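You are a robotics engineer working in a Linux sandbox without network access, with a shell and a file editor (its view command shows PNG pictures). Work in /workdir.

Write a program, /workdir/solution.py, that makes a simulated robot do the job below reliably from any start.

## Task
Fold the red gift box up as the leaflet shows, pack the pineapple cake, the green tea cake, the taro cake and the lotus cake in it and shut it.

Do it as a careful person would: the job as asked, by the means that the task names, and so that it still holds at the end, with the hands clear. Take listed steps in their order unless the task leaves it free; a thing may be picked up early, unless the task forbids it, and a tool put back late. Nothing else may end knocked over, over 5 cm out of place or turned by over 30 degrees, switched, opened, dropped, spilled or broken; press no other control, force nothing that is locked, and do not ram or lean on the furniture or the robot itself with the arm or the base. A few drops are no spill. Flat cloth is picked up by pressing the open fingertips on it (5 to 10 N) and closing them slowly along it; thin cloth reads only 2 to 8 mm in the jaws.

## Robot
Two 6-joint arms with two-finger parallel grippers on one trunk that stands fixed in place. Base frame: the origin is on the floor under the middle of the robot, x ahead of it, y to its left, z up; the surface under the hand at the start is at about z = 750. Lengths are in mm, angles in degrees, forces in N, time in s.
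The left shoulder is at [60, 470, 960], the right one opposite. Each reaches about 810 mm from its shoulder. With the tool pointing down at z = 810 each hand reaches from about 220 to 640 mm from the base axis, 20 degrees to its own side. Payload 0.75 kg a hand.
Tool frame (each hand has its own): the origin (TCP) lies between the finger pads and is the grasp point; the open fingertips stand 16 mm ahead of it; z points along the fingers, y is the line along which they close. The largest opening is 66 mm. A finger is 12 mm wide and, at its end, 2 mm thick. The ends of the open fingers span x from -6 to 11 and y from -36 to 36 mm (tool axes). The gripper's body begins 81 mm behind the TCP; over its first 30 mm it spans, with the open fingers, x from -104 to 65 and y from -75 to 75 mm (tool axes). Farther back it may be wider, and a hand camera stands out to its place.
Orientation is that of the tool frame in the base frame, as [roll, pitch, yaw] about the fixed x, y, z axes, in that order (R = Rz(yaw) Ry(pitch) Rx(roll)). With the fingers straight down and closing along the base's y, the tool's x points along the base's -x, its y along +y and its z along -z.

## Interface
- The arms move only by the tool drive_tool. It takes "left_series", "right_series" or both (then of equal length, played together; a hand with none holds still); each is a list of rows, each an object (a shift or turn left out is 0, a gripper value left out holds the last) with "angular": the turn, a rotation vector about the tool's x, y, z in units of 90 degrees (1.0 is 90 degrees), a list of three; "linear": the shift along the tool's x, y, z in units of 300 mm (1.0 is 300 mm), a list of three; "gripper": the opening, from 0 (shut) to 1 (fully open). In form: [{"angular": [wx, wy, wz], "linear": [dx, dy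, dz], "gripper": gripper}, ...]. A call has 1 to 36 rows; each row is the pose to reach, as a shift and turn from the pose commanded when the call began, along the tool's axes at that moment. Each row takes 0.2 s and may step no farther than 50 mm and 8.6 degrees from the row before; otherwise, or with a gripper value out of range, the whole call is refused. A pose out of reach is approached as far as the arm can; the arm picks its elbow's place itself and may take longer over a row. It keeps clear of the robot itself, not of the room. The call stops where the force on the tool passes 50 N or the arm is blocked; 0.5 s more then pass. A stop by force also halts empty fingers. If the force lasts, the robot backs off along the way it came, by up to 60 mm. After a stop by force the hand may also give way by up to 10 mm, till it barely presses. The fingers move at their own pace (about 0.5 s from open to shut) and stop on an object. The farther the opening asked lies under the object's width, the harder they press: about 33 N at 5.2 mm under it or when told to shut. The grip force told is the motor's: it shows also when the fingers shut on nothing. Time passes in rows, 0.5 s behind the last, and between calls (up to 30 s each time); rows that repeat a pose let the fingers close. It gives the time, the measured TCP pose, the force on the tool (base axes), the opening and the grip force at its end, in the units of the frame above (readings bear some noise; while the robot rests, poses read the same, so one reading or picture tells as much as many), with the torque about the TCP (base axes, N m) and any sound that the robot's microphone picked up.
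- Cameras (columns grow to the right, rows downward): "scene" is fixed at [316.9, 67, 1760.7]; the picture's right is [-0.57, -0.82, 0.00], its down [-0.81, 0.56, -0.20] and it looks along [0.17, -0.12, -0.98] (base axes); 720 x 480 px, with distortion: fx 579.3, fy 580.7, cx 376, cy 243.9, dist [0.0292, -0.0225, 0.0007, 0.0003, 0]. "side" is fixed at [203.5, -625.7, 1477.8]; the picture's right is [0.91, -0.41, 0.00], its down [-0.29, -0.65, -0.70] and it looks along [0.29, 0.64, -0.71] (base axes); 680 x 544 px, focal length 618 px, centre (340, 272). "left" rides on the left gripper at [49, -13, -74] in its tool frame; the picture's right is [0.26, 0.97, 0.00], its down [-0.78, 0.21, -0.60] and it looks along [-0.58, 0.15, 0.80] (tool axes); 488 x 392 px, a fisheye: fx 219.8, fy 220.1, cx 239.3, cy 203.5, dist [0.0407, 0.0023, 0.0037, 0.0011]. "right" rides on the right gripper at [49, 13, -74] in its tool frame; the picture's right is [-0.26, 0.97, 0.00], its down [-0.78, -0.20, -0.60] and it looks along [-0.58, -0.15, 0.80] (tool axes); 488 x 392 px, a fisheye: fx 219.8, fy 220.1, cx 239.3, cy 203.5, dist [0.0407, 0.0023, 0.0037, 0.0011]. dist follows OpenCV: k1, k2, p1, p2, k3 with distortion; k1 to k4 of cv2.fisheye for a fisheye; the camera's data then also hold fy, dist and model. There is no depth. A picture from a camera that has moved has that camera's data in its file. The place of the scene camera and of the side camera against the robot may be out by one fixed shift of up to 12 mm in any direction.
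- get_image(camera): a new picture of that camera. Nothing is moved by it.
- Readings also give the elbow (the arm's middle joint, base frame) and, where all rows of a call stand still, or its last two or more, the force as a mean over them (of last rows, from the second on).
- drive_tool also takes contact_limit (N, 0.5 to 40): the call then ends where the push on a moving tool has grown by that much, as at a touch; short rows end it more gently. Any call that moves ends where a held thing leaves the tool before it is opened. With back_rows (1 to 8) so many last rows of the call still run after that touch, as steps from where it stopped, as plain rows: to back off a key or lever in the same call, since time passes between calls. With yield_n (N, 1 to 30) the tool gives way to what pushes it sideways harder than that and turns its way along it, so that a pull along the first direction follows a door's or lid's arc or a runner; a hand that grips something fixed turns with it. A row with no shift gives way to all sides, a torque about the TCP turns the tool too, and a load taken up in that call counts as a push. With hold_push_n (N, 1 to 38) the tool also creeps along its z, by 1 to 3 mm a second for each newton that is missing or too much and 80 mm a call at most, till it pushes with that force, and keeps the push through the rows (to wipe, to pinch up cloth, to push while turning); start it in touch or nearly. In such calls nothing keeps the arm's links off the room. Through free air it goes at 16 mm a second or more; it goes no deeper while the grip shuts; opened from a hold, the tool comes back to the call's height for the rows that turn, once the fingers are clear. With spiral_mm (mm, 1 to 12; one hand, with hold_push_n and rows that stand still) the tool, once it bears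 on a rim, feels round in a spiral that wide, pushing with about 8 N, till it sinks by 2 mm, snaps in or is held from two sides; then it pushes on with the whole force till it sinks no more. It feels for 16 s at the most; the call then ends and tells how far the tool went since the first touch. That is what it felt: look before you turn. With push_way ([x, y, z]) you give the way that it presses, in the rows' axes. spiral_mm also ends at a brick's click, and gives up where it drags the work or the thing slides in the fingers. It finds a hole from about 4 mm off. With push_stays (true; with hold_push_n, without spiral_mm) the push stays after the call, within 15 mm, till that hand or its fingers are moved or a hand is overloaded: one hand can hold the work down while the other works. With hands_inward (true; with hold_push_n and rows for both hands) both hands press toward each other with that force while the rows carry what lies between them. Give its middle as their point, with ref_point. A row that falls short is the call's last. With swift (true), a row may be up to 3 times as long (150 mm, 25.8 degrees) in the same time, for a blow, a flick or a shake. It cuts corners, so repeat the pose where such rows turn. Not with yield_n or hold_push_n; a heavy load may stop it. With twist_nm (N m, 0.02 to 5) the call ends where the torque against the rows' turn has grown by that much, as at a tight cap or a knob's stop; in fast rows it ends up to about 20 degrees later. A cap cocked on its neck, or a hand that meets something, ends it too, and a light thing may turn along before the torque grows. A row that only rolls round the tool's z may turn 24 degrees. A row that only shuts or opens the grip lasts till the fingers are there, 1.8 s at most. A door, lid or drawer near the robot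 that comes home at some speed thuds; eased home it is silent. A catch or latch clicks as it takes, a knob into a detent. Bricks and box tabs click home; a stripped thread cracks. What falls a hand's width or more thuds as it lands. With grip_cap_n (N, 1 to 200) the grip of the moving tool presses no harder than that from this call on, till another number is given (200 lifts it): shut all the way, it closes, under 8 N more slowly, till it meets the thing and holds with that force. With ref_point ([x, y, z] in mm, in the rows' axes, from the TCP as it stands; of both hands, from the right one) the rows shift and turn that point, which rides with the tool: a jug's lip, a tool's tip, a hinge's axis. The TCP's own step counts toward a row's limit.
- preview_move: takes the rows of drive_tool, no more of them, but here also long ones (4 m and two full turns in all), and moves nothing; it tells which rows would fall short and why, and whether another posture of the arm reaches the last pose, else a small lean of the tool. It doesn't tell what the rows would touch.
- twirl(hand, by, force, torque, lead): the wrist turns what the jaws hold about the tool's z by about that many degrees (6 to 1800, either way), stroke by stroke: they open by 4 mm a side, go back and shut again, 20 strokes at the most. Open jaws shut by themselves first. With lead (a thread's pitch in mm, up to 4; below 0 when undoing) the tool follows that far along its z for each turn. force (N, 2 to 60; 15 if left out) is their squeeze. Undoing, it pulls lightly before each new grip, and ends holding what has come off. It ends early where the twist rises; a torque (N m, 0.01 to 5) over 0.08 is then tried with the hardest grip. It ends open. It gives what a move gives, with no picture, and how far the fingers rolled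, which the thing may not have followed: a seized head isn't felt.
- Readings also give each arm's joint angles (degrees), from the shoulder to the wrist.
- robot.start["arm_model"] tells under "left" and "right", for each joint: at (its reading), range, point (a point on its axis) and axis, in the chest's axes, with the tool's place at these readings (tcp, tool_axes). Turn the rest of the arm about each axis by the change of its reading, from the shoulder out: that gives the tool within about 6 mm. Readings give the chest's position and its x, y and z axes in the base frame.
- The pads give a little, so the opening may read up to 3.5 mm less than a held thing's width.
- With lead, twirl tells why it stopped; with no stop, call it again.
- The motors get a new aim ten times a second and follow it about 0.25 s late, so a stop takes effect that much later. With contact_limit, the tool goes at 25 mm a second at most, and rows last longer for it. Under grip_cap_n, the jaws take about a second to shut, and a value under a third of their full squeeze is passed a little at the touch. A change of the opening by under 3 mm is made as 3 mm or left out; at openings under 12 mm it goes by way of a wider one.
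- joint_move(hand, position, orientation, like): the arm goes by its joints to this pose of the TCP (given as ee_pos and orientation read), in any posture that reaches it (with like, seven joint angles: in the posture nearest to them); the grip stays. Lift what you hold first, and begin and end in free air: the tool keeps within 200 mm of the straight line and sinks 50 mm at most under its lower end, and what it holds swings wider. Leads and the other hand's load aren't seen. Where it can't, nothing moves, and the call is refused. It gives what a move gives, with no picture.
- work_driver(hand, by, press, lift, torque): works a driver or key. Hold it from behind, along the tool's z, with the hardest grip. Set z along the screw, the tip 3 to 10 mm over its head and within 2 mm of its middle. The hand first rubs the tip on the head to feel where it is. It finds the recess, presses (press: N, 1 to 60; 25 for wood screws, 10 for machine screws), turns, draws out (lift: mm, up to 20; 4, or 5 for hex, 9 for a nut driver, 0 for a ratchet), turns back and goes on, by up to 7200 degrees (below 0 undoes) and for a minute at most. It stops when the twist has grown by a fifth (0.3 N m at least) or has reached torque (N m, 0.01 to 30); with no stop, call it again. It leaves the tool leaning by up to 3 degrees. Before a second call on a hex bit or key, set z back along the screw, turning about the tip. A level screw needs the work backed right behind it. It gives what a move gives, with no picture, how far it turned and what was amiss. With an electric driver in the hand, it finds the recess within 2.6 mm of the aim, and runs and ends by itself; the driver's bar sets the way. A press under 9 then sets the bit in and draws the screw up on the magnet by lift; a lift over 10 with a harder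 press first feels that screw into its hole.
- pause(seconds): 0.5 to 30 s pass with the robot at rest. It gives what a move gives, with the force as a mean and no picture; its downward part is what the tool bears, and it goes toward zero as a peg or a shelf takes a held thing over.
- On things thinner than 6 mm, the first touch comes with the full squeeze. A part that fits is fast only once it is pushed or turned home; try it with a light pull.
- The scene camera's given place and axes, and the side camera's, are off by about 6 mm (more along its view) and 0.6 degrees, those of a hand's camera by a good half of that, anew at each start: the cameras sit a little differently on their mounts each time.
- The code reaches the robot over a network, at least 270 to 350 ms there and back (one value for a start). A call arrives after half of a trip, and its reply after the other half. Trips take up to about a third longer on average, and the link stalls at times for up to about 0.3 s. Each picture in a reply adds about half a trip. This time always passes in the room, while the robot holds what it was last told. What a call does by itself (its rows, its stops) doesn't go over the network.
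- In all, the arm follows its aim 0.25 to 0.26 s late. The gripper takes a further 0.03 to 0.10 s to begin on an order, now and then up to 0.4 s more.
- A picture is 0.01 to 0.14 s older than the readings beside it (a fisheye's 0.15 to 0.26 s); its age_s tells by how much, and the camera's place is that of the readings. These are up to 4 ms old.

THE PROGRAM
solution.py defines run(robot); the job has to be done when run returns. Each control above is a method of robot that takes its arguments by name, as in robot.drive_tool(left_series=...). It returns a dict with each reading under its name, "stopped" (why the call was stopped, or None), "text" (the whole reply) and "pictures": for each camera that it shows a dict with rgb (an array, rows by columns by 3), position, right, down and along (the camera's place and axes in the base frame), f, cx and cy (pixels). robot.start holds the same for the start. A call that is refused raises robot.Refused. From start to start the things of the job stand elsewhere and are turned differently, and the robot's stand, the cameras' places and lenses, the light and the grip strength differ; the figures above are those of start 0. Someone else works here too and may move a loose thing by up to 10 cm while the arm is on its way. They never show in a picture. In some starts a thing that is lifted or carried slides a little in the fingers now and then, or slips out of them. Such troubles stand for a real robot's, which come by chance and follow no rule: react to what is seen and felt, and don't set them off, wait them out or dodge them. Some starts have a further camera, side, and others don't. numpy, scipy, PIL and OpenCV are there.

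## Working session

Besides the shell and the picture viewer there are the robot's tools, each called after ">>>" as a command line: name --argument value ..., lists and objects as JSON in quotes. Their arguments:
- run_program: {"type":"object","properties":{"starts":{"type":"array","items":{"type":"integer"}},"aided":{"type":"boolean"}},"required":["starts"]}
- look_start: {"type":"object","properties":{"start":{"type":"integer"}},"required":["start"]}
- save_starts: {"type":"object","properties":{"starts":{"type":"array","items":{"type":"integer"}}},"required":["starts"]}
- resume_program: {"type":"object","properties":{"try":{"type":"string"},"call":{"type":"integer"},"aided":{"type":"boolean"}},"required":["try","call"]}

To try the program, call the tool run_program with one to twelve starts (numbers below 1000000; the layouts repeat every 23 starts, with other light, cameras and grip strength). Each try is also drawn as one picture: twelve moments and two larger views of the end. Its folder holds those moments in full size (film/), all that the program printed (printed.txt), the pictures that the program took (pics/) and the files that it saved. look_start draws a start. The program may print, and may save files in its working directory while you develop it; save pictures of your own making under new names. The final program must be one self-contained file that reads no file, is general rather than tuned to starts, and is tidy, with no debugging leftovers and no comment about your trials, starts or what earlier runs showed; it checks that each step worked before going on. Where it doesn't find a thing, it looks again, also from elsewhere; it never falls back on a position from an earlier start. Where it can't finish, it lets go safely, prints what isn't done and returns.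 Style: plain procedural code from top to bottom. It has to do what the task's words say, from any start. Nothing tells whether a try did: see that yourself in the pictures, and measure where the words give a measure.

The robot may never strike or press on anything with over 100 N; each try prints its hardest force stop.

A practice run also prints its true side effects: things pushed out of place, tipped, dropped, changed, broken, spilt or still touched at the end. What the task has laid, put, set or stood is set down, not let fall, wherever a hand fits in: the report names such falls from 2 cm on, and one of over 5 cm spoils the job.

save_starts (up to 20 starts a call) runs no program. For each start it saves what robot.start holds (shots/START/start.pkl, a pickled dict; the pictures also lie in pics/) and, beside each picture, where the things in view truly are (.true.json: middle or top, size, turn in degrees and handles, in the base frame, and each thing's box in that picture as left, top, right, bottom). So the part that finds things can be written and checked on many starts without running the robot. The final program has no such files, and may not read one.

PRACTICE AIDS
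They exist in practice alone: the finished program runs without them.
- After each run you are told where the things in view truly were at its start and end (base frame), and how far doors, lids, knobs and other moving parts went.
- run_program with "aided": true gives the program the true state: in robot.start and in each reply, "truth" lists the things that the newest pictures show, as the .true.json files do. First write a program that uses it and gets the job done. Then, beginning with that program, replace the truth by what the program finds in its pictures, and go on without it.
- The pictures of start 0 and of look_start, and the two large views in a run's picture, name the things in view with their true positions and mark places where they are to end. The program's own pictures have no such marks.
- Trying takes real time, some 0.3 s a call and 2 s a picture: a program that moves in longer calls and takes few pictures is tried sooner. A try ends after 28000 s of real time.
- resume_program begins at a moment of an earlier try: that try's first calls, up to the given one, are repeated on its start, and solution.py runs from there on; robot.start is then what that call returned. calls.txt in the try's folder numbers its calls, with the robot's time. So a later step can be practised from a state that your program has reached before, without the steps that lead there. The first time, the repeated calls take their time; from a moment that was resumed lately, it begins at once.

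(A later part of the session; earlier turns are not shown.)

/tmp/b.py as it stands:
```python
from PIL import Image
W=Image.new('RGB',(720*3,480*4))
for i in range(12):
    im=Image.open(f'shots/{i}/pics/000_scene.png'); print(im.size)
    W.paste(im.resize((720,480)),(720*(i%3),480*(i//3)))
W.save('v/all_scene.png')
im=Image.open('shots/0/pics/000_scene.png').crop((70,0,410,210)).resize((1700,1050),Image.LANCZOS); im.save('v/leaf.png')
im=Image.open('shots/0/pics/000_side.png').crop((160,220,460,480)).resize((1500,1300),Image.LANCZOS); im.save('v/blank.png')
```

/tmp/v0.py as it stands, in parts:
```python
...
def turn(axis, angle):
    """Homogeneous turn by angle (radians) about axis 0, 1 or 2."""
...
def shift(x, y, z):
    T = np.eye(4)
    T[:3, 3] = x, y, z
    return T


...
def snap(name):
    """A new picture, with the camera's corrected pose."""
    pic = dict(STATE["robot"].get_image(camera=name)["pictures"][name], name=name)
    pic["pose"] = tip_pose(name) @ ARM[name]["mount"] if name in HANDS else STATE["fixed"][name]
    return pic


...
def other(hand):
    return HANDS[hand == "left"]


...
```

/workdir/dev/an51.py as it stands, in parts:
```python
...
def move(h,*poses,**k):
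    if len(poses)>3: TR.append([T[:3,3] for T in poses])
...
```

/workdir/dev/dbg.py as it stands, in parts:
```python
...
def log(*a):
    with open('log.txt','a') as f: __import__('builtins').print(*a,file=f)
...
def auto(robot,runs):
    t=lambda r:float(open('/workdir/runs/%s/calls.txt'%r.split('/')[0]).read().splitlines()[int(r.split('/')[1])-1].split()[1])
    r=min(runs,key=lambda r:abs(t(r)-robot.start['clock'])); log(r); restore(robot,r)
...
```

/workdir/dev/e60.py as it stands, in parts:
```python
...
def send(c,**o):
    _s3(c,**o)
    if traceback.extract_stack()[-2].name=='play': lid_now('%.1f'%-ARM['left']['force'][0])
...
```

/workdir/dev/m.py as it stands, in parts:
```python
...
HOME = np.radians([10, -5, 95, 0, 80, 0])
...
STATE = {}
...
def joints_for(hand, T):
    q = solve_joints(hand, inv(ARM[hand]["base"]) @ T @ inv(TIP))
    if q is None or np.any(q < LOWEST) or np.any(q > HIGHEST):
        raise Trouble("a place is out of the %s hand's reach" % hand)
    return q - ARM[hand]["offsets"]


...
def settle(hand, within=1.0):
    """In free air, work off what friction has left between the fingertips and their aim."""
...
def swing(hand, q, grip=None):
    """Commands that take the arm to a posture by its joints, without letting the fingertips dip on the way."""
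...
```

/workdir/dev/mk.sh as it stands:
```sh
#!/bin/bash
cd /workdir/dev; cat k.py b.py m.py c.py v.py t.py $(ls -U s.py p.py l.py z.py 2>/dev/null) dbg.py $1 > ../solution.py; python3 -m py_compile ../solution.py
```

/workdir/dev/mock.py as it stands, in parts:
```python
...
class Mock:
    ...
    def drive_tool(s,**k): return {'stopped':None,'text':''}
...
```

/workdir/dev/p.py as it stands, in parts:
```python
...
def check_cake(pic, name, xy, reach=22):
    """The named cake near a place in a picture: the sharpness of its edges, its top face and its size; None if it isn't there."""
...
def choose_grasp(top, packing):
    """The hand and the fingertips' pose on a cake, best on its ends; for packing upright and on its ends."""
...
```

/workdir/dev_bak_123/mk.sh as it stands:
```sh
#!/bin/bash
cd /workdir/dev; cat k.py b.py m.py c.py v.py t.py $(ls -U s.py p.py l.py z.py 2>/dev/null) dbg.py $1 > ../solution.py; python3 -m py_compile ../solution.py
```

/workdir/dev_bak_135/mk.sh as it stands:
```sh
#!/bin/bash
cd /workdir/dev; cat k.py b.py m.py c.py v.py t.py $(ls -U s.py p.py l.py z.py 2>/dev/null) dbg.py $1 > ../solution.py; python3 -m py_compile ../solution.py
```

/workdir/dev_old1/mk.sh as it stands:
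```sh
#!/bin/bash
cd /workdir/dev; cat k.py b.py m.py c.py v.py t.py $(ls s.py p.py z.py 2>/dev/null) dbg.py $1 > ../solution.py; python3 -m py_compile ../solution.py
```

>>> resume_program --try "168_start1041" --call 54

```text
start 1041: the program ran to its end; ended at 707 s after 325 calls; force stops 0; side effects: cake tea broken; cake lotus broken; picture: runs/176_start1041/film.png
truly, at the start (base frame, mm): red gift box middle [400.0, -163.0, 755.0], turned -56.0 degrees; pineapple cake middle [513.0, 206.0, 764.0], turned 11.0 degrees; red gift box inside top [403.0, -161.0, 756.0], turned -56.0 degrees; green tea cake middle [588.0, 127.0, 764.0], turned -1.0 degrees; taro cake middle [369.0, -386.0, 764.0], turned -53.0 degrees; lotus cake middle [606.0, -351.0, 764.0], turned 29.0 degrees; red gift box left inner wall middle [302.0, -19.0, 755.0], turned to 0.0 degrees (shut 90.0, open 0.0); red gift box left wall top middle [318.0, -43.0, 755.0], turned to 0.0 degrees (shut 90.0, open 0.0); red gift box left back ear middle [404.0, -29.0, 755.0], turned to 0.0 degrees (shut 90.0, open 0.0); red gift box left outer wall middle [335.0, -68.0, 755.0], turned to -0.0 degrees (shut 90.0, open 0.0); red gift box left lid wing middle [479.0, 6.0, 755.0], turned to 0.0 degrees (shut 90.0, open 0.0); red gift box front wall middle [333.0, -208.0, 755.0], turned to 0.0 degrees (shut 90.0, open 0.0); red gift box left front ear middle [273.0, -118.0, 755.0], turned to -0.0 degrees (shut 90.0, open 0.0); red gift box right front ear middle [395.0, -297.0, 755.0], turned to -0.0 degrees (shut 90.0, open 0.0); red gift box right outer wall middle [464.0, -258.0, 755.0], turned to -0.0 degrees (shut 90.0, open 0.0); red gift box back wall middle [466.0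, -118.0, 755.0], turned to -0.0 degrees (shut 90.0, open 0.0)
truly, at the end (base frame, mm): red gift box middle [400.0, -163.0, 755.0], turned -56.0 degrees; pineapple cake middle [515.0, 211.0, 764.0], turned 11.0 degrees; red gift box inside top [403.0, -161.0, 756.0], turned -56.0 degrees; green tea cake middle [587.0, 124.0, 764.0], turned -2.0 degrees; taro cake middle [364.0, -388.0, 764.0], turned -52.0 degrees; lotus cake middle [606.0, -352.0, 764.0], turned 30.0 degrees; red gift box right inner wall middle [497.0, -307.0, 755.0], turned to 0.0 degrees (shut 90.0, open 0.0); red gift box right wall top middle [481.0, -283.0, 755.0], turned to 0.0 degrees (shut 90.0, open 0.0); red gift box right back ear middle [526.0, -209.0, 755.0], turned to 0.0 degrees (shut 90.0, open 0.0); red gift box right outer wall middle [464.0, -258.0, 755.0], turned to -0.0 degrees (shut 90.0, open 0.0); red gift box right lid wing middle [586.0, -153.0, 755.0], turned to 0.0 degrees (shut 90.0, open 0.0); red gift box right front ear middle [395.0, -297.0, 755.0], turned to -0.0 degrees (shut 90.0, open 0.0); leaflet middle [810.0, -169.0, 886.0], turned -95.0 degrees; red gift box back wall middle [466.0, -118.0, 755.0], turned to -0.0 degrees (shut 90.0, open 0.0); red gift box lid middle [532.0, -74.0, 755.0], turned to -0.0 degrees (shut 90.0, open 0.0); red gift box front wall middle [333.0, -208.0, 755.0], turned to 0.0 degrees (shut 90.0, open 0.0)
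truly, parts that move: red gift box left inner wall turns from 90 (shut) to 0 (open) degrees: 0 at the start, 0 to 0 on the way, 0 at the end; red gift box left wall top turns from 90 (shut) to 0 (open) degrees: 0 at the start, 0 to 0 on the way, 0 at the end; red gift box left back ear turns from 90 (shut) to 0 (open) degrees: 0 at the start, 0 to 0 on the way, 0 at the end; red gift box left outer wall turns from 90 (shut) to 0 (open) degrees: -0 at the start, -0 to -0 on the way, -0 at the end; red gift box left lid wing turns from 90 (shut) to 0 (open) degrees: 0 at the start, 0 to 0 on the way, 0 at the end; red gift box front wall turns from 90 (shut) to 0 (open) degrees: 0 at the start, 0 to 0 on the way, 0 at the end; red gift box left front ear turns from 90 (shut) to 0 (open) degrees: -0 at the start, -0 to -0 on the way, -0 at the end; red gift box right front ear turns from 90 (shut) to 0 (open) degrees: -0 at the start, -0 to -0 on the way, -0 at the end
```

```bash
cd /workdir/runs && cut -c1-600 $(ls -d 1[7-9][0-9]_* | tail -1)/log.txt
```

```text
168_start1041/54
  near pineapple [518.8 205. ]
p 54 n 45 0:3.8/4S>3.8/4 13:2.8/2S>2.8/1 29:2.8/2S>2.8/2 39:2.8/2S>2.8/2 | 2.5/0x2 2.5/1x15 2.5/2x21 2.8/1x1 2.8/2x2 3.5/3x3 3.8/4x1
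  near green tea [593.  123.8]
g 33 n 1 0:2.0/0CS>2.0/0 | 2.0/0x1
  near taro [ 370.6 -389.8]
t 54 n 45 4:0.5/1>4.2/4S 6:2.8/1S>2.8/1 9:2.8/1S>2.8/1 28:2.8/1S>2.8/1 | 1.9/3x3 2.2/3x1 2.5/0x1 2.5/1x2 2.8/0x2 2.8/1x29 2.8/2x3 3.2/2x2 3.5/2x1 4.2/4Sx1
  near lotus [ 610.2 -352.7]
l 54 n 3 2:3.5/0CS>3.5/0S | 1.9/3x1 1.9/4x1 3.5/0Sx1
CHECKPOINT end call 97
```

```bash
cd /workdir/dev; cat > e64.py <<'EOF'
import collections
def main(robot):
    auto(robot,RUNS)
    for name,start in (('pineapple',66),('taro',64)):
        top,size=STATE['cakes'][name]; h,grasp=choose_grasp(top,False)
        send({h: swing(h, joints_for(h, top@grasp@shift(0,0,-80)), 66), other(h): swing(other(h), HOME)}); settle(h,2)
        fit=check_cake(snap(h),name,top[:2,3]); seen=fit[1]@turn(2,np.pi*(fit[1][:2,0]@top[:2,0]<0))
        def g(ws,z=0,**o): return robot.drive_tool(**{h+'_series':[{'gripper':w/66,'linear':[0,0,-z/300*((len(ws)-k)%2==0)]} for k,w in enumerate(ws)]},**o)
        def s(r): return '%.1f/%.0f%s%s'%(r[h+'_grip_width'],r[h+'_finger_force'],'C'*('crack' in r['text']),'S'*bool(r['stopped']))
        def course(cap,ns):
            out=[]; r=g([start]*2,grip_cap_n=200)
            for n in ns:
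                a=g([0]*n,1.2,grip_cap_n=cap); t=a['clock']-r['clock']; r=g([start]*2,grip_cap_n=200); out.append('%d(%.1f)%s%s'%(n,t,s(a),'c'*('crack' in r['text'])))
            log(name[0],start,cap,*out)
        if start==66:
            for cap in (1,1.5,3,6): course(cap,(2,3,4,5,6,7,8,10))
        move(h,seen@grasp@shift(0,0,-28)); settle(h); move(h,seen@grasp,speed=40); settle(h)
        for k in range(3): course(1.5,(2,3,4,5,6,7,8,10,14))
        g([66,66]); move(h,seen@grasp@shift(0,0,-80),grip=66)
RUNS=['168_start1041/54']
EOF
./mk.sh e64.py && echo built
```

```text
built
```

>>> resume_program --try "168_start1041" --call 54

```text
start 1041: the program ran to its end; ended at 503 s after 202 calls; force stops 0; side effects: cake pineapple broken; picture: runs/177_start1041/film.png
truly, at the start (base frame, mm): red gift box middle [400.0, -163.0, 755.0], turned -56.0 degrees; pineapple cake middle [513.0, 206.0, 764.0], turned 11.0 degrees; red gift box inside top [403.0, -161.0, 756.0], turned -56.0 degrees; green tea cake middle [588.0, 127.0, 764.0], turned -1.0 degrees; taro cake middle [369.0, -386.0, 764.0], turned -53.0 degrees; lotus cake middle [606.0, -351.0, 764.0], turned 29.0 degrees; red gift box left inner wall middle [302.0, -19.0, 755.0], turned to 0.0 degrees (shut 90.0, open 0.0); red gift box left wall top middle [318.0, -43.0, 755.0], turned to 0.0 degrees (shut 90.0, open 0.0); red gift box left back ear middle [404.0, -29.0, 755.0], turned to 0.0 degrees (shut 90.0, open 0.0); red gift box left outer wall middle [335.0, -68.0, 755.0], turned to -0.0 degrees (shut 90.0, open 0.0); red gift box left lid wing middle [479.0, 6.0, 755.0], turned to 0.0 degrees (shut 90.0, open 0.0); red gift box front wall middle [333.0,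 -208.0, 755.0], turned to 0.0 degrees (shut 90.0, open 0.0); red gift box left front ear middle [273.0, -118.0, 755.0], turned to -0.0 degrees (shut 90.0, open 0.0); red gift box right front ear middle [395.0, -297.0, 755.0], turned to -0.0 degrees (shut 90.0, open 0.0); red gift box right outer wall middle [464.0, -258.0, 755.0], turned to -0.0 degrees (shut 90.0, open 0.0); red gift box back wall middle [466.0, -118.0, 755.0], turned to -0.0 degrees (shut 90.0, open 0.0)
truly, at the end (base frame, mm): red gift box middle [400.0, -163.0, 755.0], turned -56.0 degrees; pineapple cake middle [513.0, 205.0, 764.0], turned 12.0 degrees; red gift box inside top [403.0, -161.0, 756.0], turned -56.0 degrees; green tea cake middle [588.0, 127.0, 764.0], turned -1.0 degrees; taro cake middle [369.0, -385.0, 764.0], turned -52.0 degrees; lotus cake middle [606.0, -351.0, 764.0], turned 29.0 degrees; red gift box right front ear middle [395.0, -297.0, 755.0], turned to -0.0 degrees (shut 90.0, open 0.0); red gift box right inner wall middle [497.0, -307.0, 755.0], turned to 0.0 degrees (shut 90.0, open 0.0); red gift box right wall top middle [481.0, -283.0, 755.0], turned to 0.0 degrees (shut 90.0, open 0.0); red gift box right outer wall middle [464.0, -258.0, 755.0], turned to -0.0 degrees (shut 90.0, open 0.0); red gift box front wall middle [333.0, -208.0, 755.0], turned to 0.0 degrees (shut 90.0, open 0.0); red gift box right back ear middle [526.0, -209.0, 755.0], turned to 0.0 degrees (shut 90.0, open 0.0); red gift box left front ear middle [273.0, -118.0, 755.0], turned to -0.0 degrees (shut 90.0, open 0.0); red gift box back wall middle [466.0, -118.0, 755.0], turned to -0.0 degrees (shut 90.0, open 0.0); red gift box left outer wall middle [335.0, -68.0, 755.0], turned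 to -0.0 degrees (shut 90.0, open 0.0); red gift box right lid wing middle [586.0, -153.0, 755.0], turned to 0.0 degrees (shut 90.0, open 0.0)
truly, parts that move: red gift box left inner wall turns from 90 (shut) to 0 (open) degrees: 0 at the start, 0 to 0 on the way, 0 at the end; red gift box left wall top turns from 90 (shut) to 0 (open) degrees: 0 at the start, 0 to 0 on the way, 0 at the end; red gift box left back ear turns from 90 (shut) to 0 (open) degrees: 0 at the start, 0 to 0 on the way, 0 at the end; red gift box left outer wall turns from 90 (shut) to 0 (open) degrees: -0 at the start, -0 to -0 on the way, -0 at the end; red gift box left lid wing turns from 90 (shut) to 0 (open) degrees: 0 at the start, 0 to 0 on the way, 0 at the end; red gift box front wall turns from 90 (shut) to 0 (open) degrees: 0 at the start, 0 to 0 on the way, 0 at the end; red gift box left front ear turns from 90 (shut) to 0 (open) degrees: -0 at the start, -0 to -0 on the way, -0 at the end; red gift box right front ear turns from 90 (shut) to 0 (open) degrees: -0 at the start, -0 to -0 on the way, -0 at the end
```

```bash
cd /workdir/runs && cut -c1-600 $(ls -d 1[7-9][0-9]_* | tail -1)/log.txt
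```

```text
168_start1041/54
  near pineapple [518.8 205. ]
p 66 1 2(1.2)53.1/0 3(5.1)0.7/0 4(1.7)46.9/0 5(5.6)0.0/0 6(2.0)41.9/0 7(6.0)0.7/0 8(2.4)34.6/0 10(2.8)29.7/0
p 66 1.5 2(1.2)54.1/0 3(5.4)0.0/6 4(1.6)47.9/0 5(5.6)0.0/0 6(2.1)41.6/0 7(6.2)0.0/12 8(2.8)32.0/0 10(2.8)30.0/0
p 66 3 2(1.6)50.2/0 3(5.4)0.0/0 4(1.6)48.2/0 5(5.6)0.7/0 6(2.0)41.9/0 7(6.0)0.0/0 8(2.6)32.7/0 10(2.8)29.7/0
p 66 6 2(1.7)50.5/0 3(5.2)0.0/0 4(1.6)47.9/0 5(5.8)0.0/7 6(2.0)41.9/0 7(6.4)0.0/7 8(2.4)35.6/0 10(2.7)28.7/0
p 66 1.5 2(1.2)54.1/1 3(2.2)52.1/3 4(1.6)52.1/2 5(2.8)52.1/3 6(2.0)52.1/3 7(3.0)52.1/4 8(2.9)49.2/12c 10(2.8)48.5/1 14(3.7)48.5/1
p 66 1.5 2(1.2)54.1/0 3(2.4)48.5/1 4(1.6)48.8/2 5(2.9)48.5/1 6(2.0)48.5/1 7(3.4)48.5/1 8(2.4)48.5/1 10(2.8)48.5/2 14(3.9)48.5/1
p 66 1.5 2(1.2)54.1/0 3(2.6)48.5/1 4(1.6)48.8/3 5(2.8)48.5/1 6(2.0)48.5/1 7(3.3)48.5/2 8(2.4)48.5/2 10(2.8)48.5/1 14(3.5)48.5/1
  near taro [ 370.6 -389.8]
t 64 1.5 2(1.4)52.5/5 3(2.2)52.5/2 4(1.6)51.8/4 5(2.4)52.5/2 6(2.0)51.8/4 7(3.0)51.8/3 8(2.5)52.1/4 10(2.7)52.1/3 14(3.6)52.5/2
t 64 1.5 2(1.2)52.8/3 3(2.2)52.1/3 4(1.6)52.8/2 5(2.6)52.1/3 6(2.0)52.1/3 7(2.8)52.5/2 8(2.4)52.1/3 10(2.8)52.8/1 14(3.5)52.5/2
t 64 1.5 2(1.2)53.5/3 3(2.2)52.5/2 4(1.6)51.8/3 5(2.6)52.5/2 6(2.0)52.1/2 7(3.0)52.8/2 8(2.4)52.5/2 10(2.8)51.8/3 14(3.7)52.5/2
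CHECKPOINT end call 72
```

```bash
cd /workdir/dev; cat > e65.py <<'EOF'
import collections
def main(robot):
    auto(robot,RUNS)
    for name in ('pineapple','green tea','taro','lotus'):
        top,size=STATE['cakes'][name]; h,grasp=choose_grasp(top,False)
        send({h: swing(h, joints_for(h, top@grasp@shift(0,0,-80)), 66), other(h): swing(other(h), HOME)}); settle(h,2)
        fit=check_cake(snap(h),name,top[:2,3]); seen=fit[1]@turn(2,np.pi*(fit[1][:2,0]@top[:2,0]<0))
        move(h,seen@grasp@shift(0,0,-28)); settle(h); move(h,seen@grasp,speed=40); settle(h)
        W=round(np.abs(grasp[:2,1])@size[:2])
        def g(ws,z=0,**o): return robot.drive_tool(**{h+'_series':[{'gripper':w/66,'linear':[0,0,z/300]} for k,w in enumerate(ws)]},**o)
        def s(r): return '%.1f/%.0f%s%s'%(W-r[h+'_grip_width'],r[h+'_finger_force'],'C'*('crack' in r['text']),'S'*bool(r['stopped']))
        out=[]; H=collections.Counter()
        for i in range(40):
            a=g([0],1.2,grip_cap_n=1.5); b=robot.pause(seconds=(66-W)/15+0.5); c=g([0]*3,-1.2); r=g([66]*2,grip_cap_n=200); H[s(c)]+=1
            if i==0 or abs(b[h+'_grip_width']-c[h+'_grip_width'])>.5 or set('CS')&set(s(a)+s(b)+s(c)+s(r)): out.append('%d:%s>%s>%s%s'%(i,s(a),s(b),s(c),'C'*('crack' in r['text'])))
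            if out and 'C' in out[-1]: break
        log(name[0],W,'n',i+1,*out[:7],'|',*['%sx%d'%x for x in sorted(H.items())])
        move(h,seen@grasp@shift(0,0,-80),grip=66)
RUNS=['168_start1041/54']
EOF
./mk.sh e65.py && echo built
```

```text
built
```

>>> resume_program --try "168_start1041" --call 54

```text
start 1041: the program ran to its end; ended at 1009 s after 543 calls; force stops 0; side effects: cake taro broken; picture: runs/178_start1041/film.png
truly, at the start (base frame, mm): red gift box middle [400.0, -163.0, 755.0], turned -56.0 degrees; pineapple cake middle [513.0, 206.0, 764.0], turned 11.0 degrees; red gift box inside top [403.0, -161.0, 756.0], turned -56.0 degrees; green tea cake middle [588.0, 127.0, 764.0], turned -1.0 degrees; taro cake middle [369.0, -386.0, 764.0], turned -53.0 degrees; lotus cake middle [606.0, -351.0, 764.0], turned 29.0 degrees; red gift box left inner wall middle [302.0, -19.0, 755.0], turned to 0.0 degrees (shut 90.0, open 0.0); red gift box left wall top middle [318.0, -43.0, 755.0], turned to 0.0 degrees (shut 90.0, open 0.0); red gift box left back ear middle [404.0, -29.0, 755.0], turned to 0.0 degrees (shut 90.0, open 0.0); red gift box left outer wall middle [335.0, -68.0, 755.0], turned to -0.0 degrees (shut 90.0, open 0.0); red gift box left lid wing middle [479.0, 6.0, 755.0], turned to 0.0 degrees (shut 90.0, open 0.0); red gift box front wall middle [333.0, -208.0, 755.0], turned to 0.0 degrees (shut 90.0, open 0.0); red gift box left front ear middle [273.0, -118.0, 755.0], turned to -0.0 degrees (shut 90.0, open 0.0); red gift box right front ear middle [395.0, -297.0, 755.0], turned to -0.0 degrees (shut 90.0, open 0.0); red gift box right outer wall middle [464.0, -258.0, 755.0], turned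 to -0.0 degrees (shut 90.0, open 0.0); red gift box back wall middle [466.0, -118.0, 755.0], turned to -0.0 degrees (shut 90.0, open 0.0)
truly, at the end (base frame, mm): red gift box middle [400.0, -163.0, 755.0], turned -56.0 degrees; pineapple cake middle [515.0, 205.0, 764.0], turned 10.0 degrees; red gift box inside top [403.0, -161.0, 756.0], turned -56.0 degrees; green tea cake middle [587.0, 123.0, 764.0], turned -1.0 degrees; taro cake middle [370.0, -386.0, 764.0], turned -51.0 degrees; lotus cake middle [609.0, -349.0, 764.0], turned 30.0 degrees; red gift box right inner wall middle [497.0, -307.0, 755.0], turned to 0.0 degrees (shut 90.0, open 0.0); red gift box right wall top middle [481.0, -283.0, 755.0], turned to 0.0 degrees (shut 90.0, open 0.0); red gift box right back ear middle [526.0, -209.0, 755.0], turned to 0.0 degrees (shut 90.0, open 0.0); red gift box right outer wall middle [464.0, -258.0, 755.0], turned to -0.0 degrees (shut 90.0, open 0.0); red gift box right lid wing middle [586.0, -153.0, 755.0], turned to 0.0 degrees (shut 90.0, open 0.0); red gift box right front ear middle [395.0, -297.0, 755.0], turned to -0.0 degrees (shut 90.0, open 0.0); leaflet middle [810.0, -169.0, 886.0], turned -95.0 degrees; red gift box back wall middle [466.0, -118.0, 755.0], turned to -0.0 degrees (shut 90.0, open 0.0); red gift box lid middle [532.0, -74.0, 755.0], turned to -0.0 degrees (shut 90.0, open 0.0); red gift box front wall middle [333.0, -208.0, 755.0], turned to 0.0 degrees (shut 90.0, open 0.0)
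truly, parts that move: red gift box left inner wall turns from 90 (shut) to 0 (open) degrees: 0 at the start, 0 to 0 on the way, 0 at the end; red gift box left wall top turns from 90 (shut) to 0 (open) degrees: 0 at the start, 0 to 0 on the way, 0 at the end; red gift box left back ear turns from 90 (shut) to 0 (open) degrees: 0 at the start, 0 to 0 on the way, 0 at the end; red gift box left outer wall turns from 90 (shut) to 0 (open) degrees: -0 at the start, -0 to -0 on the way, -0 at the end; red gift box left lid wing turns from 90 (shut) to 0 (open) degrees: 0 at the start, 0 to 0 on the way, 0 at the end; red gift box front wall turns from 90 (shut) to 0 (open) degrees: 0 at the start, 0 to 0 on the way, 0 at the end; red gift box left front ear turns from 90 (shut) to 0 (open) degrees: -0 at the start, -0 to -0 on the way, -0 at the end; red gift box right front ear turns from 90 (shut) to 0 (open) degrees: -0 at the start, -0 to -0 on the way, -0 at the end
```

```bash
cd /workdir/runs && cut -c1-600 $(ls -d 1[7-9][0-9]_* | tail -1)/log.txt
```

```text
168_start1041/54
  near pineapple [518.8 205. ]
p 54 n 40 0:-3.1/0>1.9/3>1.9/3 | 1.9/3x1 2.2/2x5 2.2/3x2 2.5/2x17 2.5/3x14 2.8/3x1
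  near green tea [593.1 124.8]
g 33 n 40 0:-19.5/0>0.7/2>0.7/2 | 0.7/2x1 1.6/3x3 1.6/4x2 2.0/3x4 2.0/4x13 2.3/2x3 2.3/3x3 2.3/4x4 2.6/3x3 2.6/4x4
  near taro [ 370.7 -389.8]
t 54 n 5 0:1.5/4>1.9/3>1.9/3 4:0.5/1>8.1/8C>9.1/3 | 1.9/3x3 1.9/4x1 9.1/3x1
  near lotus [ 610.2 -352.7]
l 54 n 40 0:-1.8/0>0.9/1>0.9/1 | 0.5/0x1 0.5/1x1 0.9/1x2 1.9/2x1 1.9/3x12 2.5/2x9 2.8/2x3 2.8/3x3 3.2/3x3 3.2/4x5
CHECKPOINT end call 97
```

```bash
cd /workdir/dev; sed -e 's/a=g(\[0\],1.2,grip_cap_n=1.5); b=robot.pause(seconds=(66-W)\/15+0.5); c=g(\[0\]\*3,-1.2)/g([W+9]*2); b=a=g([0,0],grip_cap_n=1.5); c=g([0]*3)/' e65.py > e66.py; grep -c "W+9" e66.py; ./mk.sh e66.py && echo built
```

```text
1
built
```

>>> resume_program --try "168_start1041" --call 54

```text
start 1041: the program ran to its end; ended at 462 s after 230 calls; force stops 0; side effects: cake pineapple broken; cake taro broken; cake lotus broken; picture: runs/179_start1041/film.png
truly, at the start (base frame, mm): red gift box middle [400.0, -163.0, 755.0], turned -56.0 degrees; pineapple cake middle [513.0, 206.0, 764.0], turned 11.0 degrees; red gift box inside top [403.0, -161.0, 756.0], turned -56.0 degrees; green tea cake middle [588.0, 127.0, 764.0], turned -1.0 degrees; taro cake middle [369.0, -386.0, 764.0], turned -53.0 degrees; lotus cake middle [606.0, -351.0, 764.0], turned 29.0 degrees; red gift box left inner wall middle [302.0, -19.0, 755.0], turned to 0.0 degrees (shut 90.0, open 0.0); red gift box left wall top middle [318.0, -43.0, 755.0], turned to 0.0 degrees (shut 90.0, open 0.0); red gift box left back ear middle [404.0, -29.0, 755.0], turned to 0.0 degrees (shut 90.0, open 0.0); red gift box left outer wall middle [335.0, -68.0, 755.0], turned to -0.0 degrees (shut 90.0, open 0.0); red gift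 box left lid wing middle [479.0, 6.0, 755.0], turned to 0.0 degrees (shut 90.0, open 0.0); red gift box front wall middle [333.0, -208.0, 755.0], turned to 0.0 degrees (shut 90.0, open 0.0); red gift box left front ear middle [273.0, -118.0, 755.0], turned to -0.0 degrees (shut 90.0, open 0.0); red gift box right front ear middle [395.0, -297.0, 755.0], turned to -0.0 degrees (shut 90.0, open 0.0); red gift box right outer wall middle [464.0, -258.0, 755.0], turned to -0.0 degrees (shut 90.0, open 0.0); red gift box back wall middle [466.0, -118.0, 755.0], turned to -0.0 degrees (shut 90.0, open 0.0)
truly, at the end (base frame, mm): red gift box middle [400.0, -163.0, 755.0], turned -56.0 degrees; pineapple cake middle [515.0, 207.0, 764.0], turned 12.0 degrees; red gift box inside top [403.0, -161.0, 756.0], turned -56.0 degrees; green tea cake middle [588.0, 127.0, 764.0], turned -1.0 degrees; taro cake middle [369.0, -386.0, 764.0], turned -52.0 degrees; lotus cake middle [606.0, -350.0, 764.0], turned 31.0 degrees; red gift box right inner wall middle [497.0, -307.0, 755.0], turned to 0.0 degrees (shut 90.0, open 0.0); red gift box right wall top middle [481.0, -283.0, 755.0], turned to 0.0 degrees (shut 90.0, open 0.0); red gift box right back ear middle [526.0, -209.0, 755.0], turned to 0.0 degrees (shut 90.0, open 0.0); red gift box right outer wall middle [464.0, -258.0, 755.0], turned to -0.0 degrees (shut 90.0, open 0.0); red gift box right lid wing middle [586.0, -153.0, 755.0], turned to 0.0 degrees (shut 90.0, open 0.0); red gift box right front ear middle [395.0, -297.0, 755.0], turned to -0.0 degrees (shut 90.0, open 0.0); leaflet middle [810.0, -169.0, 886.0], turned -95.0 degrees; red gift box back wall middle [466.0, -118.0, 755.0], turned to -0.0 degrees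 (shut 90.0, open 0.0); red gift box lid middle [532.0, -74.0, 755.0], turned to -0.0 degrees (shut 90.0, open 0.0); red gift box front wall middle [333.0, -208.0, 755.0], turned to 0.0 degrees (shut 90.0, open 0.0)
truly, parts that move: red gift box left inner wall turns from 90 (shut) to 0 (open) degrees: 0 at the start, 0 to 0 on the way, 0 at the end; red gift box left wall top turns from 90 (shut) to 0 (open) degrees: 0 at the start, 0 to 0 on the way, 0 at the end; red gift box left back ear turns from 90 (shut) to 0 (open) degrees: 0 at the start, 0 to 0 on the way, 0 at the end; red gift box left outer wall turns from 90 (shut) to 0 (open) degrees: -0 at the start, -0 to -0 on the way, -0 at the end; red gift box left lid wing turns from 90 (shut) to 0 (open) degrees: 0 at the start, 0 to 0 on the way, 0 at the end; red gift box front wall turns from 90 (shut) to 0 (open) degrees: 0 at the start, 0 to 0 on the way, 0 at the end; red gift box left front ear turns from 90 (shut) to 0 (open) degrees: -0 at the start, -0 to -0 on the way, -0 at the end; red gift box right front ear turns from 90 (shut) to 0 (open) degrees: -0 at the start, -0 to -0 on the way, -0 at the end
```

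```bash
cd /workdir/runs && cut -c1-600 $(ls -d 1[7-9][0-9]_* | tail -1)/log.txt
```

```text
168_start1041/54
  near pineapple [518.8 205. ]
p 54 n 1 0:4.5/0>4.5/0>7.8/3C | 7.8/3Cx1
  near green tea [593.1 124.8]
g 33 n 40 0:1.3/3>1.3/3>1.3/3 | 0.7/1x1 1.3/3x1 1.6/3x2 1.6/4x2 2.0/3x1 2.0/4x1 2.3/1x1 2.3/2x6 2.3/3x2 2.3/4x1 2.6/2x10 2.6/3x6 2.6/4x2 2.6/5x1 3.0/4x3
  near taro [ 373.8 -387.4]
t 54 n 1 0:6.1/8C>6.1/8C>7.1/3 | 7.1/3x1
  near lotus [ 610.1 -352.7]
l 54 n 6 0:0.9/1>0.9/1>0.9/2 5:4.5/0>4.5/0>6.5/4C | 0.5/1x4 0.9/2x1 6.5/4Cx1
CHECKPOINT end call 92
```

```bash
cd /workdir/dev; sed -e 's/g(\[W+9\]\*2); b=a=g(\[0,0\],grip_cap_n=1.5)/b=a=g([0,0],grip_cap_n=3)/; s/r=g(\[66\]\*2/r=g([66-i%3]*2/' e66.py > e67.py; grep -c "cap_n=3" e67.py; ./mk.sh e67.py && echo built
```

```text
1
built
```

>>> resume_program --try "168_start1041" --call 54

```text
start 1041: the program ran to its end; ended at 548 s after 239 calls; force stops 0; side effects: cake pineapple broken; cake taro broken; cake lotus broken; picture: runs/180_start1041/film.png
truly, at the start (base frame, mm): red gift box middle [400.0, -163.0, 755.0], turned -56.0 degrees; pineapple cake middle [513.0, 206.0, 764.0], turned 11.0 degrees; red gift box inside top [403.0, -161.0, 756.0], turned -56.0 degrees; green tea cake middle [588.0, 127.0, 764.0], turned -1.0 degrees; taro cake middle [369.0, -386.0, 764.0], turned -53.0 degrees; lotus cake middle [606.0, -351.0, 764.0], turned 29.0 degrees; red gift box left inner wall middle [302.0, -19.0, 755.0], turned to 0.0 degrees (shut 90.0, open 0.0); red gift box left wall top middle [318.0, -43.0, 755.0], turned to 0.0 degrees (shut 90.0, open 0.0); red gift box left back ear middle [404.0, -29.0, 755.0], turned to 0.0 degrees (shut 90.0, open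 0.0); red gift box left outer wall middle [335.0, -68.0, 755.0], turned to -0.0 degrees (shut 90.0, open 0.0); red gift box left lid wing middle [479.0, 6.0, 755.0], turned to 0.0 degrees (shut 90.0, open 0.0); red gift box front wall middle [333.0, -208.0, 755.0], turned to 0.0 degrees (shut 90.0, open 0.0); red gift box left front ear middle [273.0, -118.0, 755.0], turned to -0.0 degrees (shut 90.0, open 0.0); red gift box right front ear middle [395.0, -297.0, 755.0], turned to -0.0 degrees (shut 90.0, open 0.0); red gift box right outer wall middle [464.0, -258.0, 755.0], turned to -0.0 degrees (shut 90.0, open 0.0); red gift box back wall middle [466.0, -118.0, 755.0], turned to -0.0 degrees (shut 90.0, open 0.0)
truly, at the end (base frame, mm): red gift box middle [400.0, -163.0, 755.0], turned -56.0 degrees; pineapple cake middle [513.0, 206.0, 764.0], turned 11.0 degrees; red gift box inside top [403.0, -161.0, 756.0], turned -56.0 degrees; green tea cake middle [588.0, 131.0, 764.0], turned -1.0 degrees; taro cake middle [372.0, -385.0, 764.0], turned -52.0 degrees; lotus cake middle [609.0, -350.0, 764.0], turned 29.0 degrees; red gift box right inner wall middle [497.0, -307.0, 755.0], turned to 0.0 degrees (shut 90.0, open 0.0); red gift box right wall top middle [481.0, -283.0, 755.0], turned to 0.0 degrees (shut 90.0, open 0.0); red gift box right back ear middle [526.0, -209.0, 755.0], turned to 0.0 degrees (shut 90.0, open 0.0); red gift box right outer wall middle [464.0, -258.0, 755.0], turned to -0.0 degrees (shut 90.0, open 0.0); red gift box right lid wing middle [586.0, -153.0, 755.0], turned to 0.0 degrees (shut 90.0, open 0.0); red gift box right front ear middle [395.0, -297.0, 755.0], turned to -0.0 degrees (shut 90.0, open 0.0); leaflet middle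 [810.0, -169.0, 886.0], turned -95.0 degrees; red gift box back wall middle [466.0, -118.0, 755.0], turned to -0.0 degrees (shut 90.0, open 0.0); red gift box lid middle [532.0, -74.0, 755.0], turned to -0.0 degrees (shut 90.0, open 0.0); red gift box front wall middle [333.0, -208.0, 755.0], turned to 0.0 degrees (shut 90.0, open 0.0)
truly, parts that move: red gift box left inner wall turns from 90 (shut) to 0 (open) degrees: 0 at the start, 0 to 0 on the way, 0 at the end; red gift box left wall top turns from 90 (shut) to 0 (open) degrees: 0 at the start, 0 to 0 on the way, 0 at the end; red gift box left back ear turns from 90 (shut) to 0 (open) degrees: 0 at the start, 0 to 0 on the way, 0 at the end; red gift box left outer wall turns from 90 (shut) to 0 (open) degrees: -0 at the start, -0 to -0 on the way, -0 at the end; red gift box left lid wing turns from 90 (shut) to 0 (open) degrees: 0 at the start, 0 to 0 on the way, 0 at the end; red gift box front wall turns from 90 (shut) to 0 (open) degrees: 0 at the start, 0 to 0 on the way, 0 at the end; red gift box left front ear turns from 90 (shut) to 0 (open) degrees: -0 at the start, -0 to -0 on the way, -0 at the end; red gift box right front ear turns from 90 (shut) to 0 (open) degrees: -0 at the start, -0 to -0 on the way, -0 at the end
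```

```bash
cd /workdir/runs && cut -c1-600 $(ls -d 1[7-9][0-9]_* | tail -1)/log.txt
```

```text
168_start1041/54
  near pineapple [518.8 205. ]
p 54 n 6 0:1.9/3>1.9/3>1.9/4 5:6.5/12C>6.5/12C>9.8/4 | 1.5/2x1 1.9/2x1 1.9/3x1 1.9/4x2 9.8/4x1
  near green tea [594.1 124.8]
g 33 n 40 0:1.3/5>1.3/5>1.3/4 | 1.0/2x1 1.3/3x1 1.3/4x2 1.6/1x1 1.6/2x1 1.6/3x1 1.6/4x1 2.0/2x1 2.0/3x5 2.0/4x3 2.0/5x1 2.3/2x3 2.3/3x1 2.3/4x1 2.3/5x1 2.6/2x2 2.6/4x4 3.0/3x2 3.0/4x4 3.0/5x3 3.3/4x1
  near taro [ 373. -388.]
t 54 n 8 0:1.9/3>1.9/3>1.9/3 7:7.8/0C>7.8/0C>8.1/3 | 1.9/2x1 1.9/3x3 2.2/3x1 2.5/3x1 2.5/4x1 8.1/3x1
  near lotus [ 610.2 -352.7]
l 54 n 10 0:1.5/2>1.5/2>1.5/2 9:5.5/0C>5.5/0C>6.5/3 | 1.5/2x1 1.9/2x1 1.9/3x6 2.2/3x1 6.5/3x1
CHECKPOINT end call 101
```

```bash
cd /workdir/dev; python3 - <<'EOF'
s=open('/workdir/dev/e65.py').read()
s=s.replace("b=robot.pause(seconds=(66-W)/15+0.5); c=g([0]*3,-1.2)","time.sleep((66-W)/15+0.5); b=robot.pause(seconds=0.5) if i<2 else None; c=g([0]*3,-1.2); b=b or c; A.append(round(66-a[h+'_grip_width']))")
s=s.replace("out=[];","out=[]; A=[];").replace("'|',","'|',sorted(collections.Counter(A).items()),")
open('/workdir/dev/e68.py','w').write(s)
EOF
./mk.sh e68.py && echo built
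```

```text
built
```

>>> resume_program --try "168_start1041" --call 54

```text
start 1041: the program ran to its end; ended at 524 s after 211 calls; force stops 0; side effects: cake pineapple broken; cake taro broken; cake lotus broken; picture: runs/181_start1041/film.png
truly, at the start (base frame, mm): red gift box middle [400.0, -163.0, 755.0], turned -56.0 degrees; pineapple cake middle [513.0, 206.0, 764.0], turned 11.0 degrees; red gift box inside top [403.0, -161.0, 756.0], turned -56.0 degrees; green tea cake middle [588.0, 127.0, 764.0], turned -1.0 degrees; taro cake middle [369.0, -386.0, 764.0], turned -53.0 degrees; lotus cake middle [606.0, -351.0, 764.0], turned 29.0 degrees; red gift box left inner wall middle [302.0, -19.0, 755.0], turned to 0.0 degrees (shut 90.0, open 0.0); red gift box left wall top middle [318.0, -43.0, 755.0], turned to 0.0 degrees (shut 90.0, open 0.0); red gift box left back ear middle [404.0, -29.0, 755.0], turned to 0.0 degrees (shut 90.0, open 0.0); red gift box left outer wall middle [335.0, -68.0, 755.0], turned to -0.0 degrees (shut 90.0, open 0.0); red gift box left lid wing middle [479.0, 6.0, 755.0], turned to 0.0 degrees (shut 90.0, open 0.0); red gift box front wall middle [333.0, -208.0, 755.0], turned to 0.0 degrees (shut 90.0, open 0.0); red gift box left front ear middle [273.0, -118.0, 755.0], turned to -0.0 degrees (shut 90.0, open 0.0); red gift box right front ear middle [395.0, -297.0, 755.0], turned to -0.0 degrees (shut 90.0, open 0.0); red gift box right outer wall middle [464.0, -258.0, 755.0], turned to -0.0 degrees (shut 90.0, open 0.0); red gift box back wall middle [466.0, -118.0, 755.0], turned to -0.0 degrees (shut 90.0, open 0.0)
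truly, at the end (base frame, mm): red gift box middle [400.0, -163.0, 755.0], turned -56.0 degrees; pineapple cake middle [512.0, 206.0, 764.0], turned 12.0 degrees; red gift box inside top [403.0, -161.0, 756.0], turned -56.0 degrees; green tea cake middle [589.0, 124.0, 764.0], turned -1.0 degrees; taro cake middle [367.0, -385.0, 764.0], turned -51.0 degrees; lotus cake middle [606.0, -350.0, 764.0], turned 31.0 degrees; red gift box right inner wall middle [497.0, -307.0, 755.0], turned to 0.0 degrees (shut 90.0, open 0.0); red gift box right wall top middle [481.0, -283.0, 755.0], turned to 0.0 degrees (shut 90.0, open 0.0); red gift box right back ear middle [526.0, -209.0, 755.0], turned to 0.0 degrees (shut 90.0, open 0.0); red gift box right outer wall middle [464.0, -258.0, 755.0], turned to -0.0 degrees (shut 90.0, open 0.0); red gift box right lid wing middle [586.0, -153.0, 755.0], turned to 0.0 degrees (shut 90.0, open 0.0); red gift box right front ear middle [395.0, -297.0, 755.0], turned to -0.0 degrees (shut 90.0, open 0.0); leaflet middle [810.0, -169.0, 886.0], turned -95.0 degrees; red gift box back wall middle [466.0, -118.0, 755.0], turned to -0.0 degrees (shut 90.0, open 0.0); red gift box lid middle [532.0, -74.0, 755.0], turned to -0.0 degrees (shut 90.0, open 0.0); red gift box front wall middle [333.0, -208.0, 755.0], turned to 0.0 degrees (shut 90.0, open 0.0)
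truly, parts that move: red gift box left inner wall turns from 90 (shut) to 0 (open) degrees: 0 at the start, 0 to 0 on the way, 0 at the end; red gift box left wall top turns from 90 (shut) to 0 (open) degrees: 0 at the start, 0 to 0 on the way, 0 at the end; red gift box left back ear turns from 90 (shut) to 0 (open) degrees: 0 at the start, 0 to 0 on the way, 0 at the end; red gift box left outer wall turns from 90 (shut) to 0 (open) degrees: -0 at the start, -0 to -0 on the way, -0 at the end; red gift box left lid wing turns from 90 (shut) to 0 (open) degrees: 0 at the start, 0 to 0 on the way, 0 at the end; red gift box front wall turns from 90 (shut) to 0 (open) degrees: 0 at the start, 0 to 0 on the way, 0 at the end; red gift box left front ear turns from 90 (shut) to 0 (open) degrees: -0 at the start, -0 to -0 on the way, -0 at the end; red gift box right front ear turns from 90 (shut) to 0 (open) degrees: -0 at the start, -0 to -0 on the way, -0 at the end
```

```bash
cd /workdir/runs && cut -c1-600 $(ls -d 1[7-9][0-9]_* | tail -1)/log.txt
```

```text
168_start1041/54
  near pineapple [518.8 205. ]
p 54 n 5 0:-3.1/0>1.9/3>1.9/3 4:0.5/1>12.1/11C>12.1/11C | [(9, 2), (12, 1), (14, 2)] 1.9/3x4 12.1/11Cx1
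  near green tea [593.1 124.8]
g 33 n 40 0:-7.9/0>0.7/3>0.7/2 | [(9, 8), (12, 3), (15, 10), (16, 3), (17, 2), (18, 11), (24, 1), (25, 1), (30, 1)] 0.7/2x1 1.3/4x1 1.6/3x3 1.6/4x18 2.0/3x8 2.0/4x9
  near taro [ 373. -388.]
t 54 n 2 0:1.9/4>1.9/3>1.9/3 1:-2.1/0>8.8/9C>9.8/3 | [(10, 1), (14, 1)] 1.9/3x1 9.8/3x1
  near lotus [ 610.1 -352.7]
l 54 n 5 0:1.9/4>1.9/3>1.9/4 4:0.5/1>9.1/2C>9.1/2C | [(9, 2), (12, 1), (14, 2)] 1.9/2x1 1.9/3x2 1.9/4x1 9.1/2Cx1
CHECKPOINT end call 101
```

```bash
cd /workdir/dev; cat > e69.py <<'EOF'
import collections
def main(robot):
    auto(robot,RUNS)
    for name,var in (('pineapple','raise'),('taro','reopen'),('lotus','other')):
        top,size=STATE['cakes'][name]; h,grasp=choose_grasp(top,False)
        send({h: swing(h, joints_for(h, top@grasp@shift(0,0,-80)), 66), other(h): swing(other(h), HOME)}); settle(h,2)
        fit=check_cake(snap(h),name,top[:2,3]); seen=fit[1]@turn(2,np.pi*(fit[1][:2,0]@top[:2,0]<0))
        move(h,seen@grasp@shift(0,0,-28)); settle(h); move(h,seen@grasp,speed=40); settle(h)
        W=54
        def g(ws,z=0,**o): return robot.drive_tool(**{h+'_series':[{'gripper':w/66,'linear':[0,0,z/300]} for k,w in enumerate(ws)]},**o)
        def s(r): return '%.1f/%.0f%s%s'%(W-r[h+'_grip_width'],r[h+'_finger_force'],'C'*('crack' in r['text']),'S'*bool(r['stopped']))
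        out=[]
        for i in range(40):
            if var=='other': a=g([0],0,grip_cap_n=1.5,**{other(h)+'_series':[{'angular':[0,0,0.03*(-1)**i]}]})
            else: a=g([0],1.2,grip_cap_n=1.5)
            time.sleep(1.3); w=a[h+'_grip_width']
            c=g([66]*3,-1.2) if var=='reopen' and w>W-1.3 else g([0 if var=='reopen' else 40]*3,-1.2*(var!='other'))
            d=g([0 if var=='reopen' else 40]*3) if c[h+'_grip_width']<60 else c
            r=g([66-i%4*(var!='other')]*2,grip_cap_n=200)
            out.append('%s>%.0f%s'%(s(a).split('/')[0],W-d[h+'_grip_width'],''.join(k for x in (a,c,d,r) for k in s(x) if k in 'CS')))
            if 'C' in out[-1]: break
        log(name[0],var,'n',i+1,*['%sx%d'%x for x in sorted(collections.Counter(out).items())],'last',s(a),s(c),s(d))
        move(h,seen@grasp@shift(0,0,-80),grip=66)
RUNS=['168_start1041/54']
EOF
./mk.sh e69.py && echo built
```

```text
built
```

>>> resume_program --try "168_start1041" --call 54

```text
start 1041: the program ran to its end; ended at 277 s after 108 calls; force stops 0; side effects: cake pineapple broken; cake taro broken; cake lotus broken; picture: runs/182_start1041/film.png
truly, at the start (base frame, mm): red gift box middle [400.0, -163.0, 755.0], turned -56.0 degrees; pineapple cake middle [513.0, 206.0, 764.0], turned 11.0 degrees; red gift box inside top [403.0, -161.0, 756.0], turned -56.0 degrees; green tea cake middle [588.0, 127.0, 764.0], turned -1.0 degrees; taro cake middle [369.0, -386.0, 764.0], turned -53.0 degrees; lotus cake middle [606.0, -351.0, 764.0], turned 29.0 degrees; red gift box left inner wall middle [302.0, -19.0, 755.0], turned to 0.0 degrees (shut 90.0, open 0.0); red gift box left wall top middle [318.0, -43.0, 755.0], turned to 0.0 degrees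 (shut 90.0, open 0.0); red gift box left back ear middle [404.0, -29.0, 755.0], turned to 0.0 degrees (shut 90.0, open 0.0); red gift box left outer wall middle [335.0, -68.0, 755.0], turned to -0.0 degrees (shut 90.0, open 0.0); red gift box left lid wing middle [479.0, 6.0, 755.0], turned to 0.0 degrees (shut 90.0, open 0.0); red gift box front wall middle [333.0, -208.0, 755.0], turned to 0.0 degrees (shut 90.0, open 0.0); red gift box left front ear middle [273.0, -118.0, 755.0], turned to -0.0 degrees (shut 90.0, open 0.0); red gift box right front ear middle [395.0, -297.0, 755.0], turned to -0.0 degrees (shut 90.0, open 0.0); red gift box right outer wall middle [464.0, -258.0, 755.0], turned to -0.0 degrees (shut 90.0, open 0.0); red gift box back wall middle [466.0, -118.0, 755.0], turned to -0.0 degrees (shut 90.0, open 0.0)
truly, at the end (base frame, mm): red gift box middle [400.0, -163.0, 755.0], turned -56.0 degrees; pineapple cake middle [514.0, 206.0, 764.0], turned 11.0 degrees; red gift box inside top [403.0, -161.0, 756.0], turned -56.0 degrees; green tea cake middle [588.0, 127.0, 764.0], turned -1.0 degrees; taro cake middle [369.0, -386.0, 764.0], turned -52.0 degrees; lotus cake middle [607.0, -349.0, 764.0], turned 29.0 degrees; red gift box right inner wall middle [497.0, -307.0, 755.0], turned to 0.0 degrees (shut 90.0, open 0.0); red gift box right wall top middle [481.0, -283.0, 755.0], turned to 0.0 degrees (shut 90.0, open 0.0); red gift box right back ear middle [526.0, -209.0, 755.0], turned to 0.0 degrees (shut 90.0, open 0.0); red gift box right outer wall middle [464.0, -258.0, 755.0], turned to -0.0 degrees (shut 90.0, open 0.0); red gift box right lid wing middle [586.0, -153.0, 755.0], turned to 0.0 degrees (shut 90.0, open 0.0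); red gift box right front ear middle [395.0, -297.0, 755.0], turned to -0.0 degrees (shut 90.0, open 0.0); leaflet middle [810.0, -169.0, 886.0], turned -95.0 degrees; red gift box back wall middle [466.0, -118.0, 755.0], turned to -0.0 degrees (shut 90.0, open 0.0); red gift box lid middle [532.0, -74.0, 755.0], turned to -0.0 degrees (shut 90.0, open 0.0); red gift box front wall middle [333.0, -208.0, 755.0], turned to 0.0 degrees (shut 90.0, open 0.0)
truly, parts that move: red gift box left inner wall turns from 90 (shut) to 0 (open) degrees: 0 at the start, 0 to 0 on the way, 0 at the end; red gift box left wall top turns from 90 (shut) to 0 (open) degrees: 0 at the start, 0 to 0 on the way, 0 at the end; red gift box left back ear turns from 90 (shut) to 0 (open) degrees: 0 at the start, 0 to 0 on the way, 0 at the end; red gift box left outer wall turns from 90 (shut) to 0 (open) degrees: -0 at the start, -0 to -0 on the way, -0 at the end; red gift box left lid wing turns from 90 (shut) to 0 (open) degrees: 0 at the start, 0 to 0 on the way, 0 at the end; red gift box front wall turns from 90 (shut) to 0 (open) degrees: 0 at the start, 0 to 0 on the way, 0 at the end; red gift box left front ear turns from 90 (shut) to 0 (open) degrees: -0 at the start, -0 to -0 on the way, -0 at the end; red gift box right front ear turns from 90 (shut) to 0 (open) degrees: -0 at the start, -0 to -0 on the way, -0 at the end
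```

```bash
cd /workdir/runs && cut -c1-600 $(ls -d 1[7-9][0-9]_* | tail -1)/log.txt
```

```text
168_start1041/54
  near pineapple [518.8 205. ]
p raise n 2 0.5>6Cx1 1.9>2x1 last 0.5/1 5.5/2C 5.5/2
  near taro [ 370.6 -389.8]
t reopen n 4 -0.1>-12x1 -2.8>-12CCx1 0.5>-12x1 1.2>-12x1 last -2.8/0 -12.0/0C -12.0/0C
  near lotus [ 610.6 -353.6]
l other n 13 -0.1>2x2 -3.1>2x1 0.5>7Cx1 1.2>2x1 1.5>2x2 1.9>2x6 last 0.5/1 5.5/10 7.1/3C
CHECKPOINT end call 90
```

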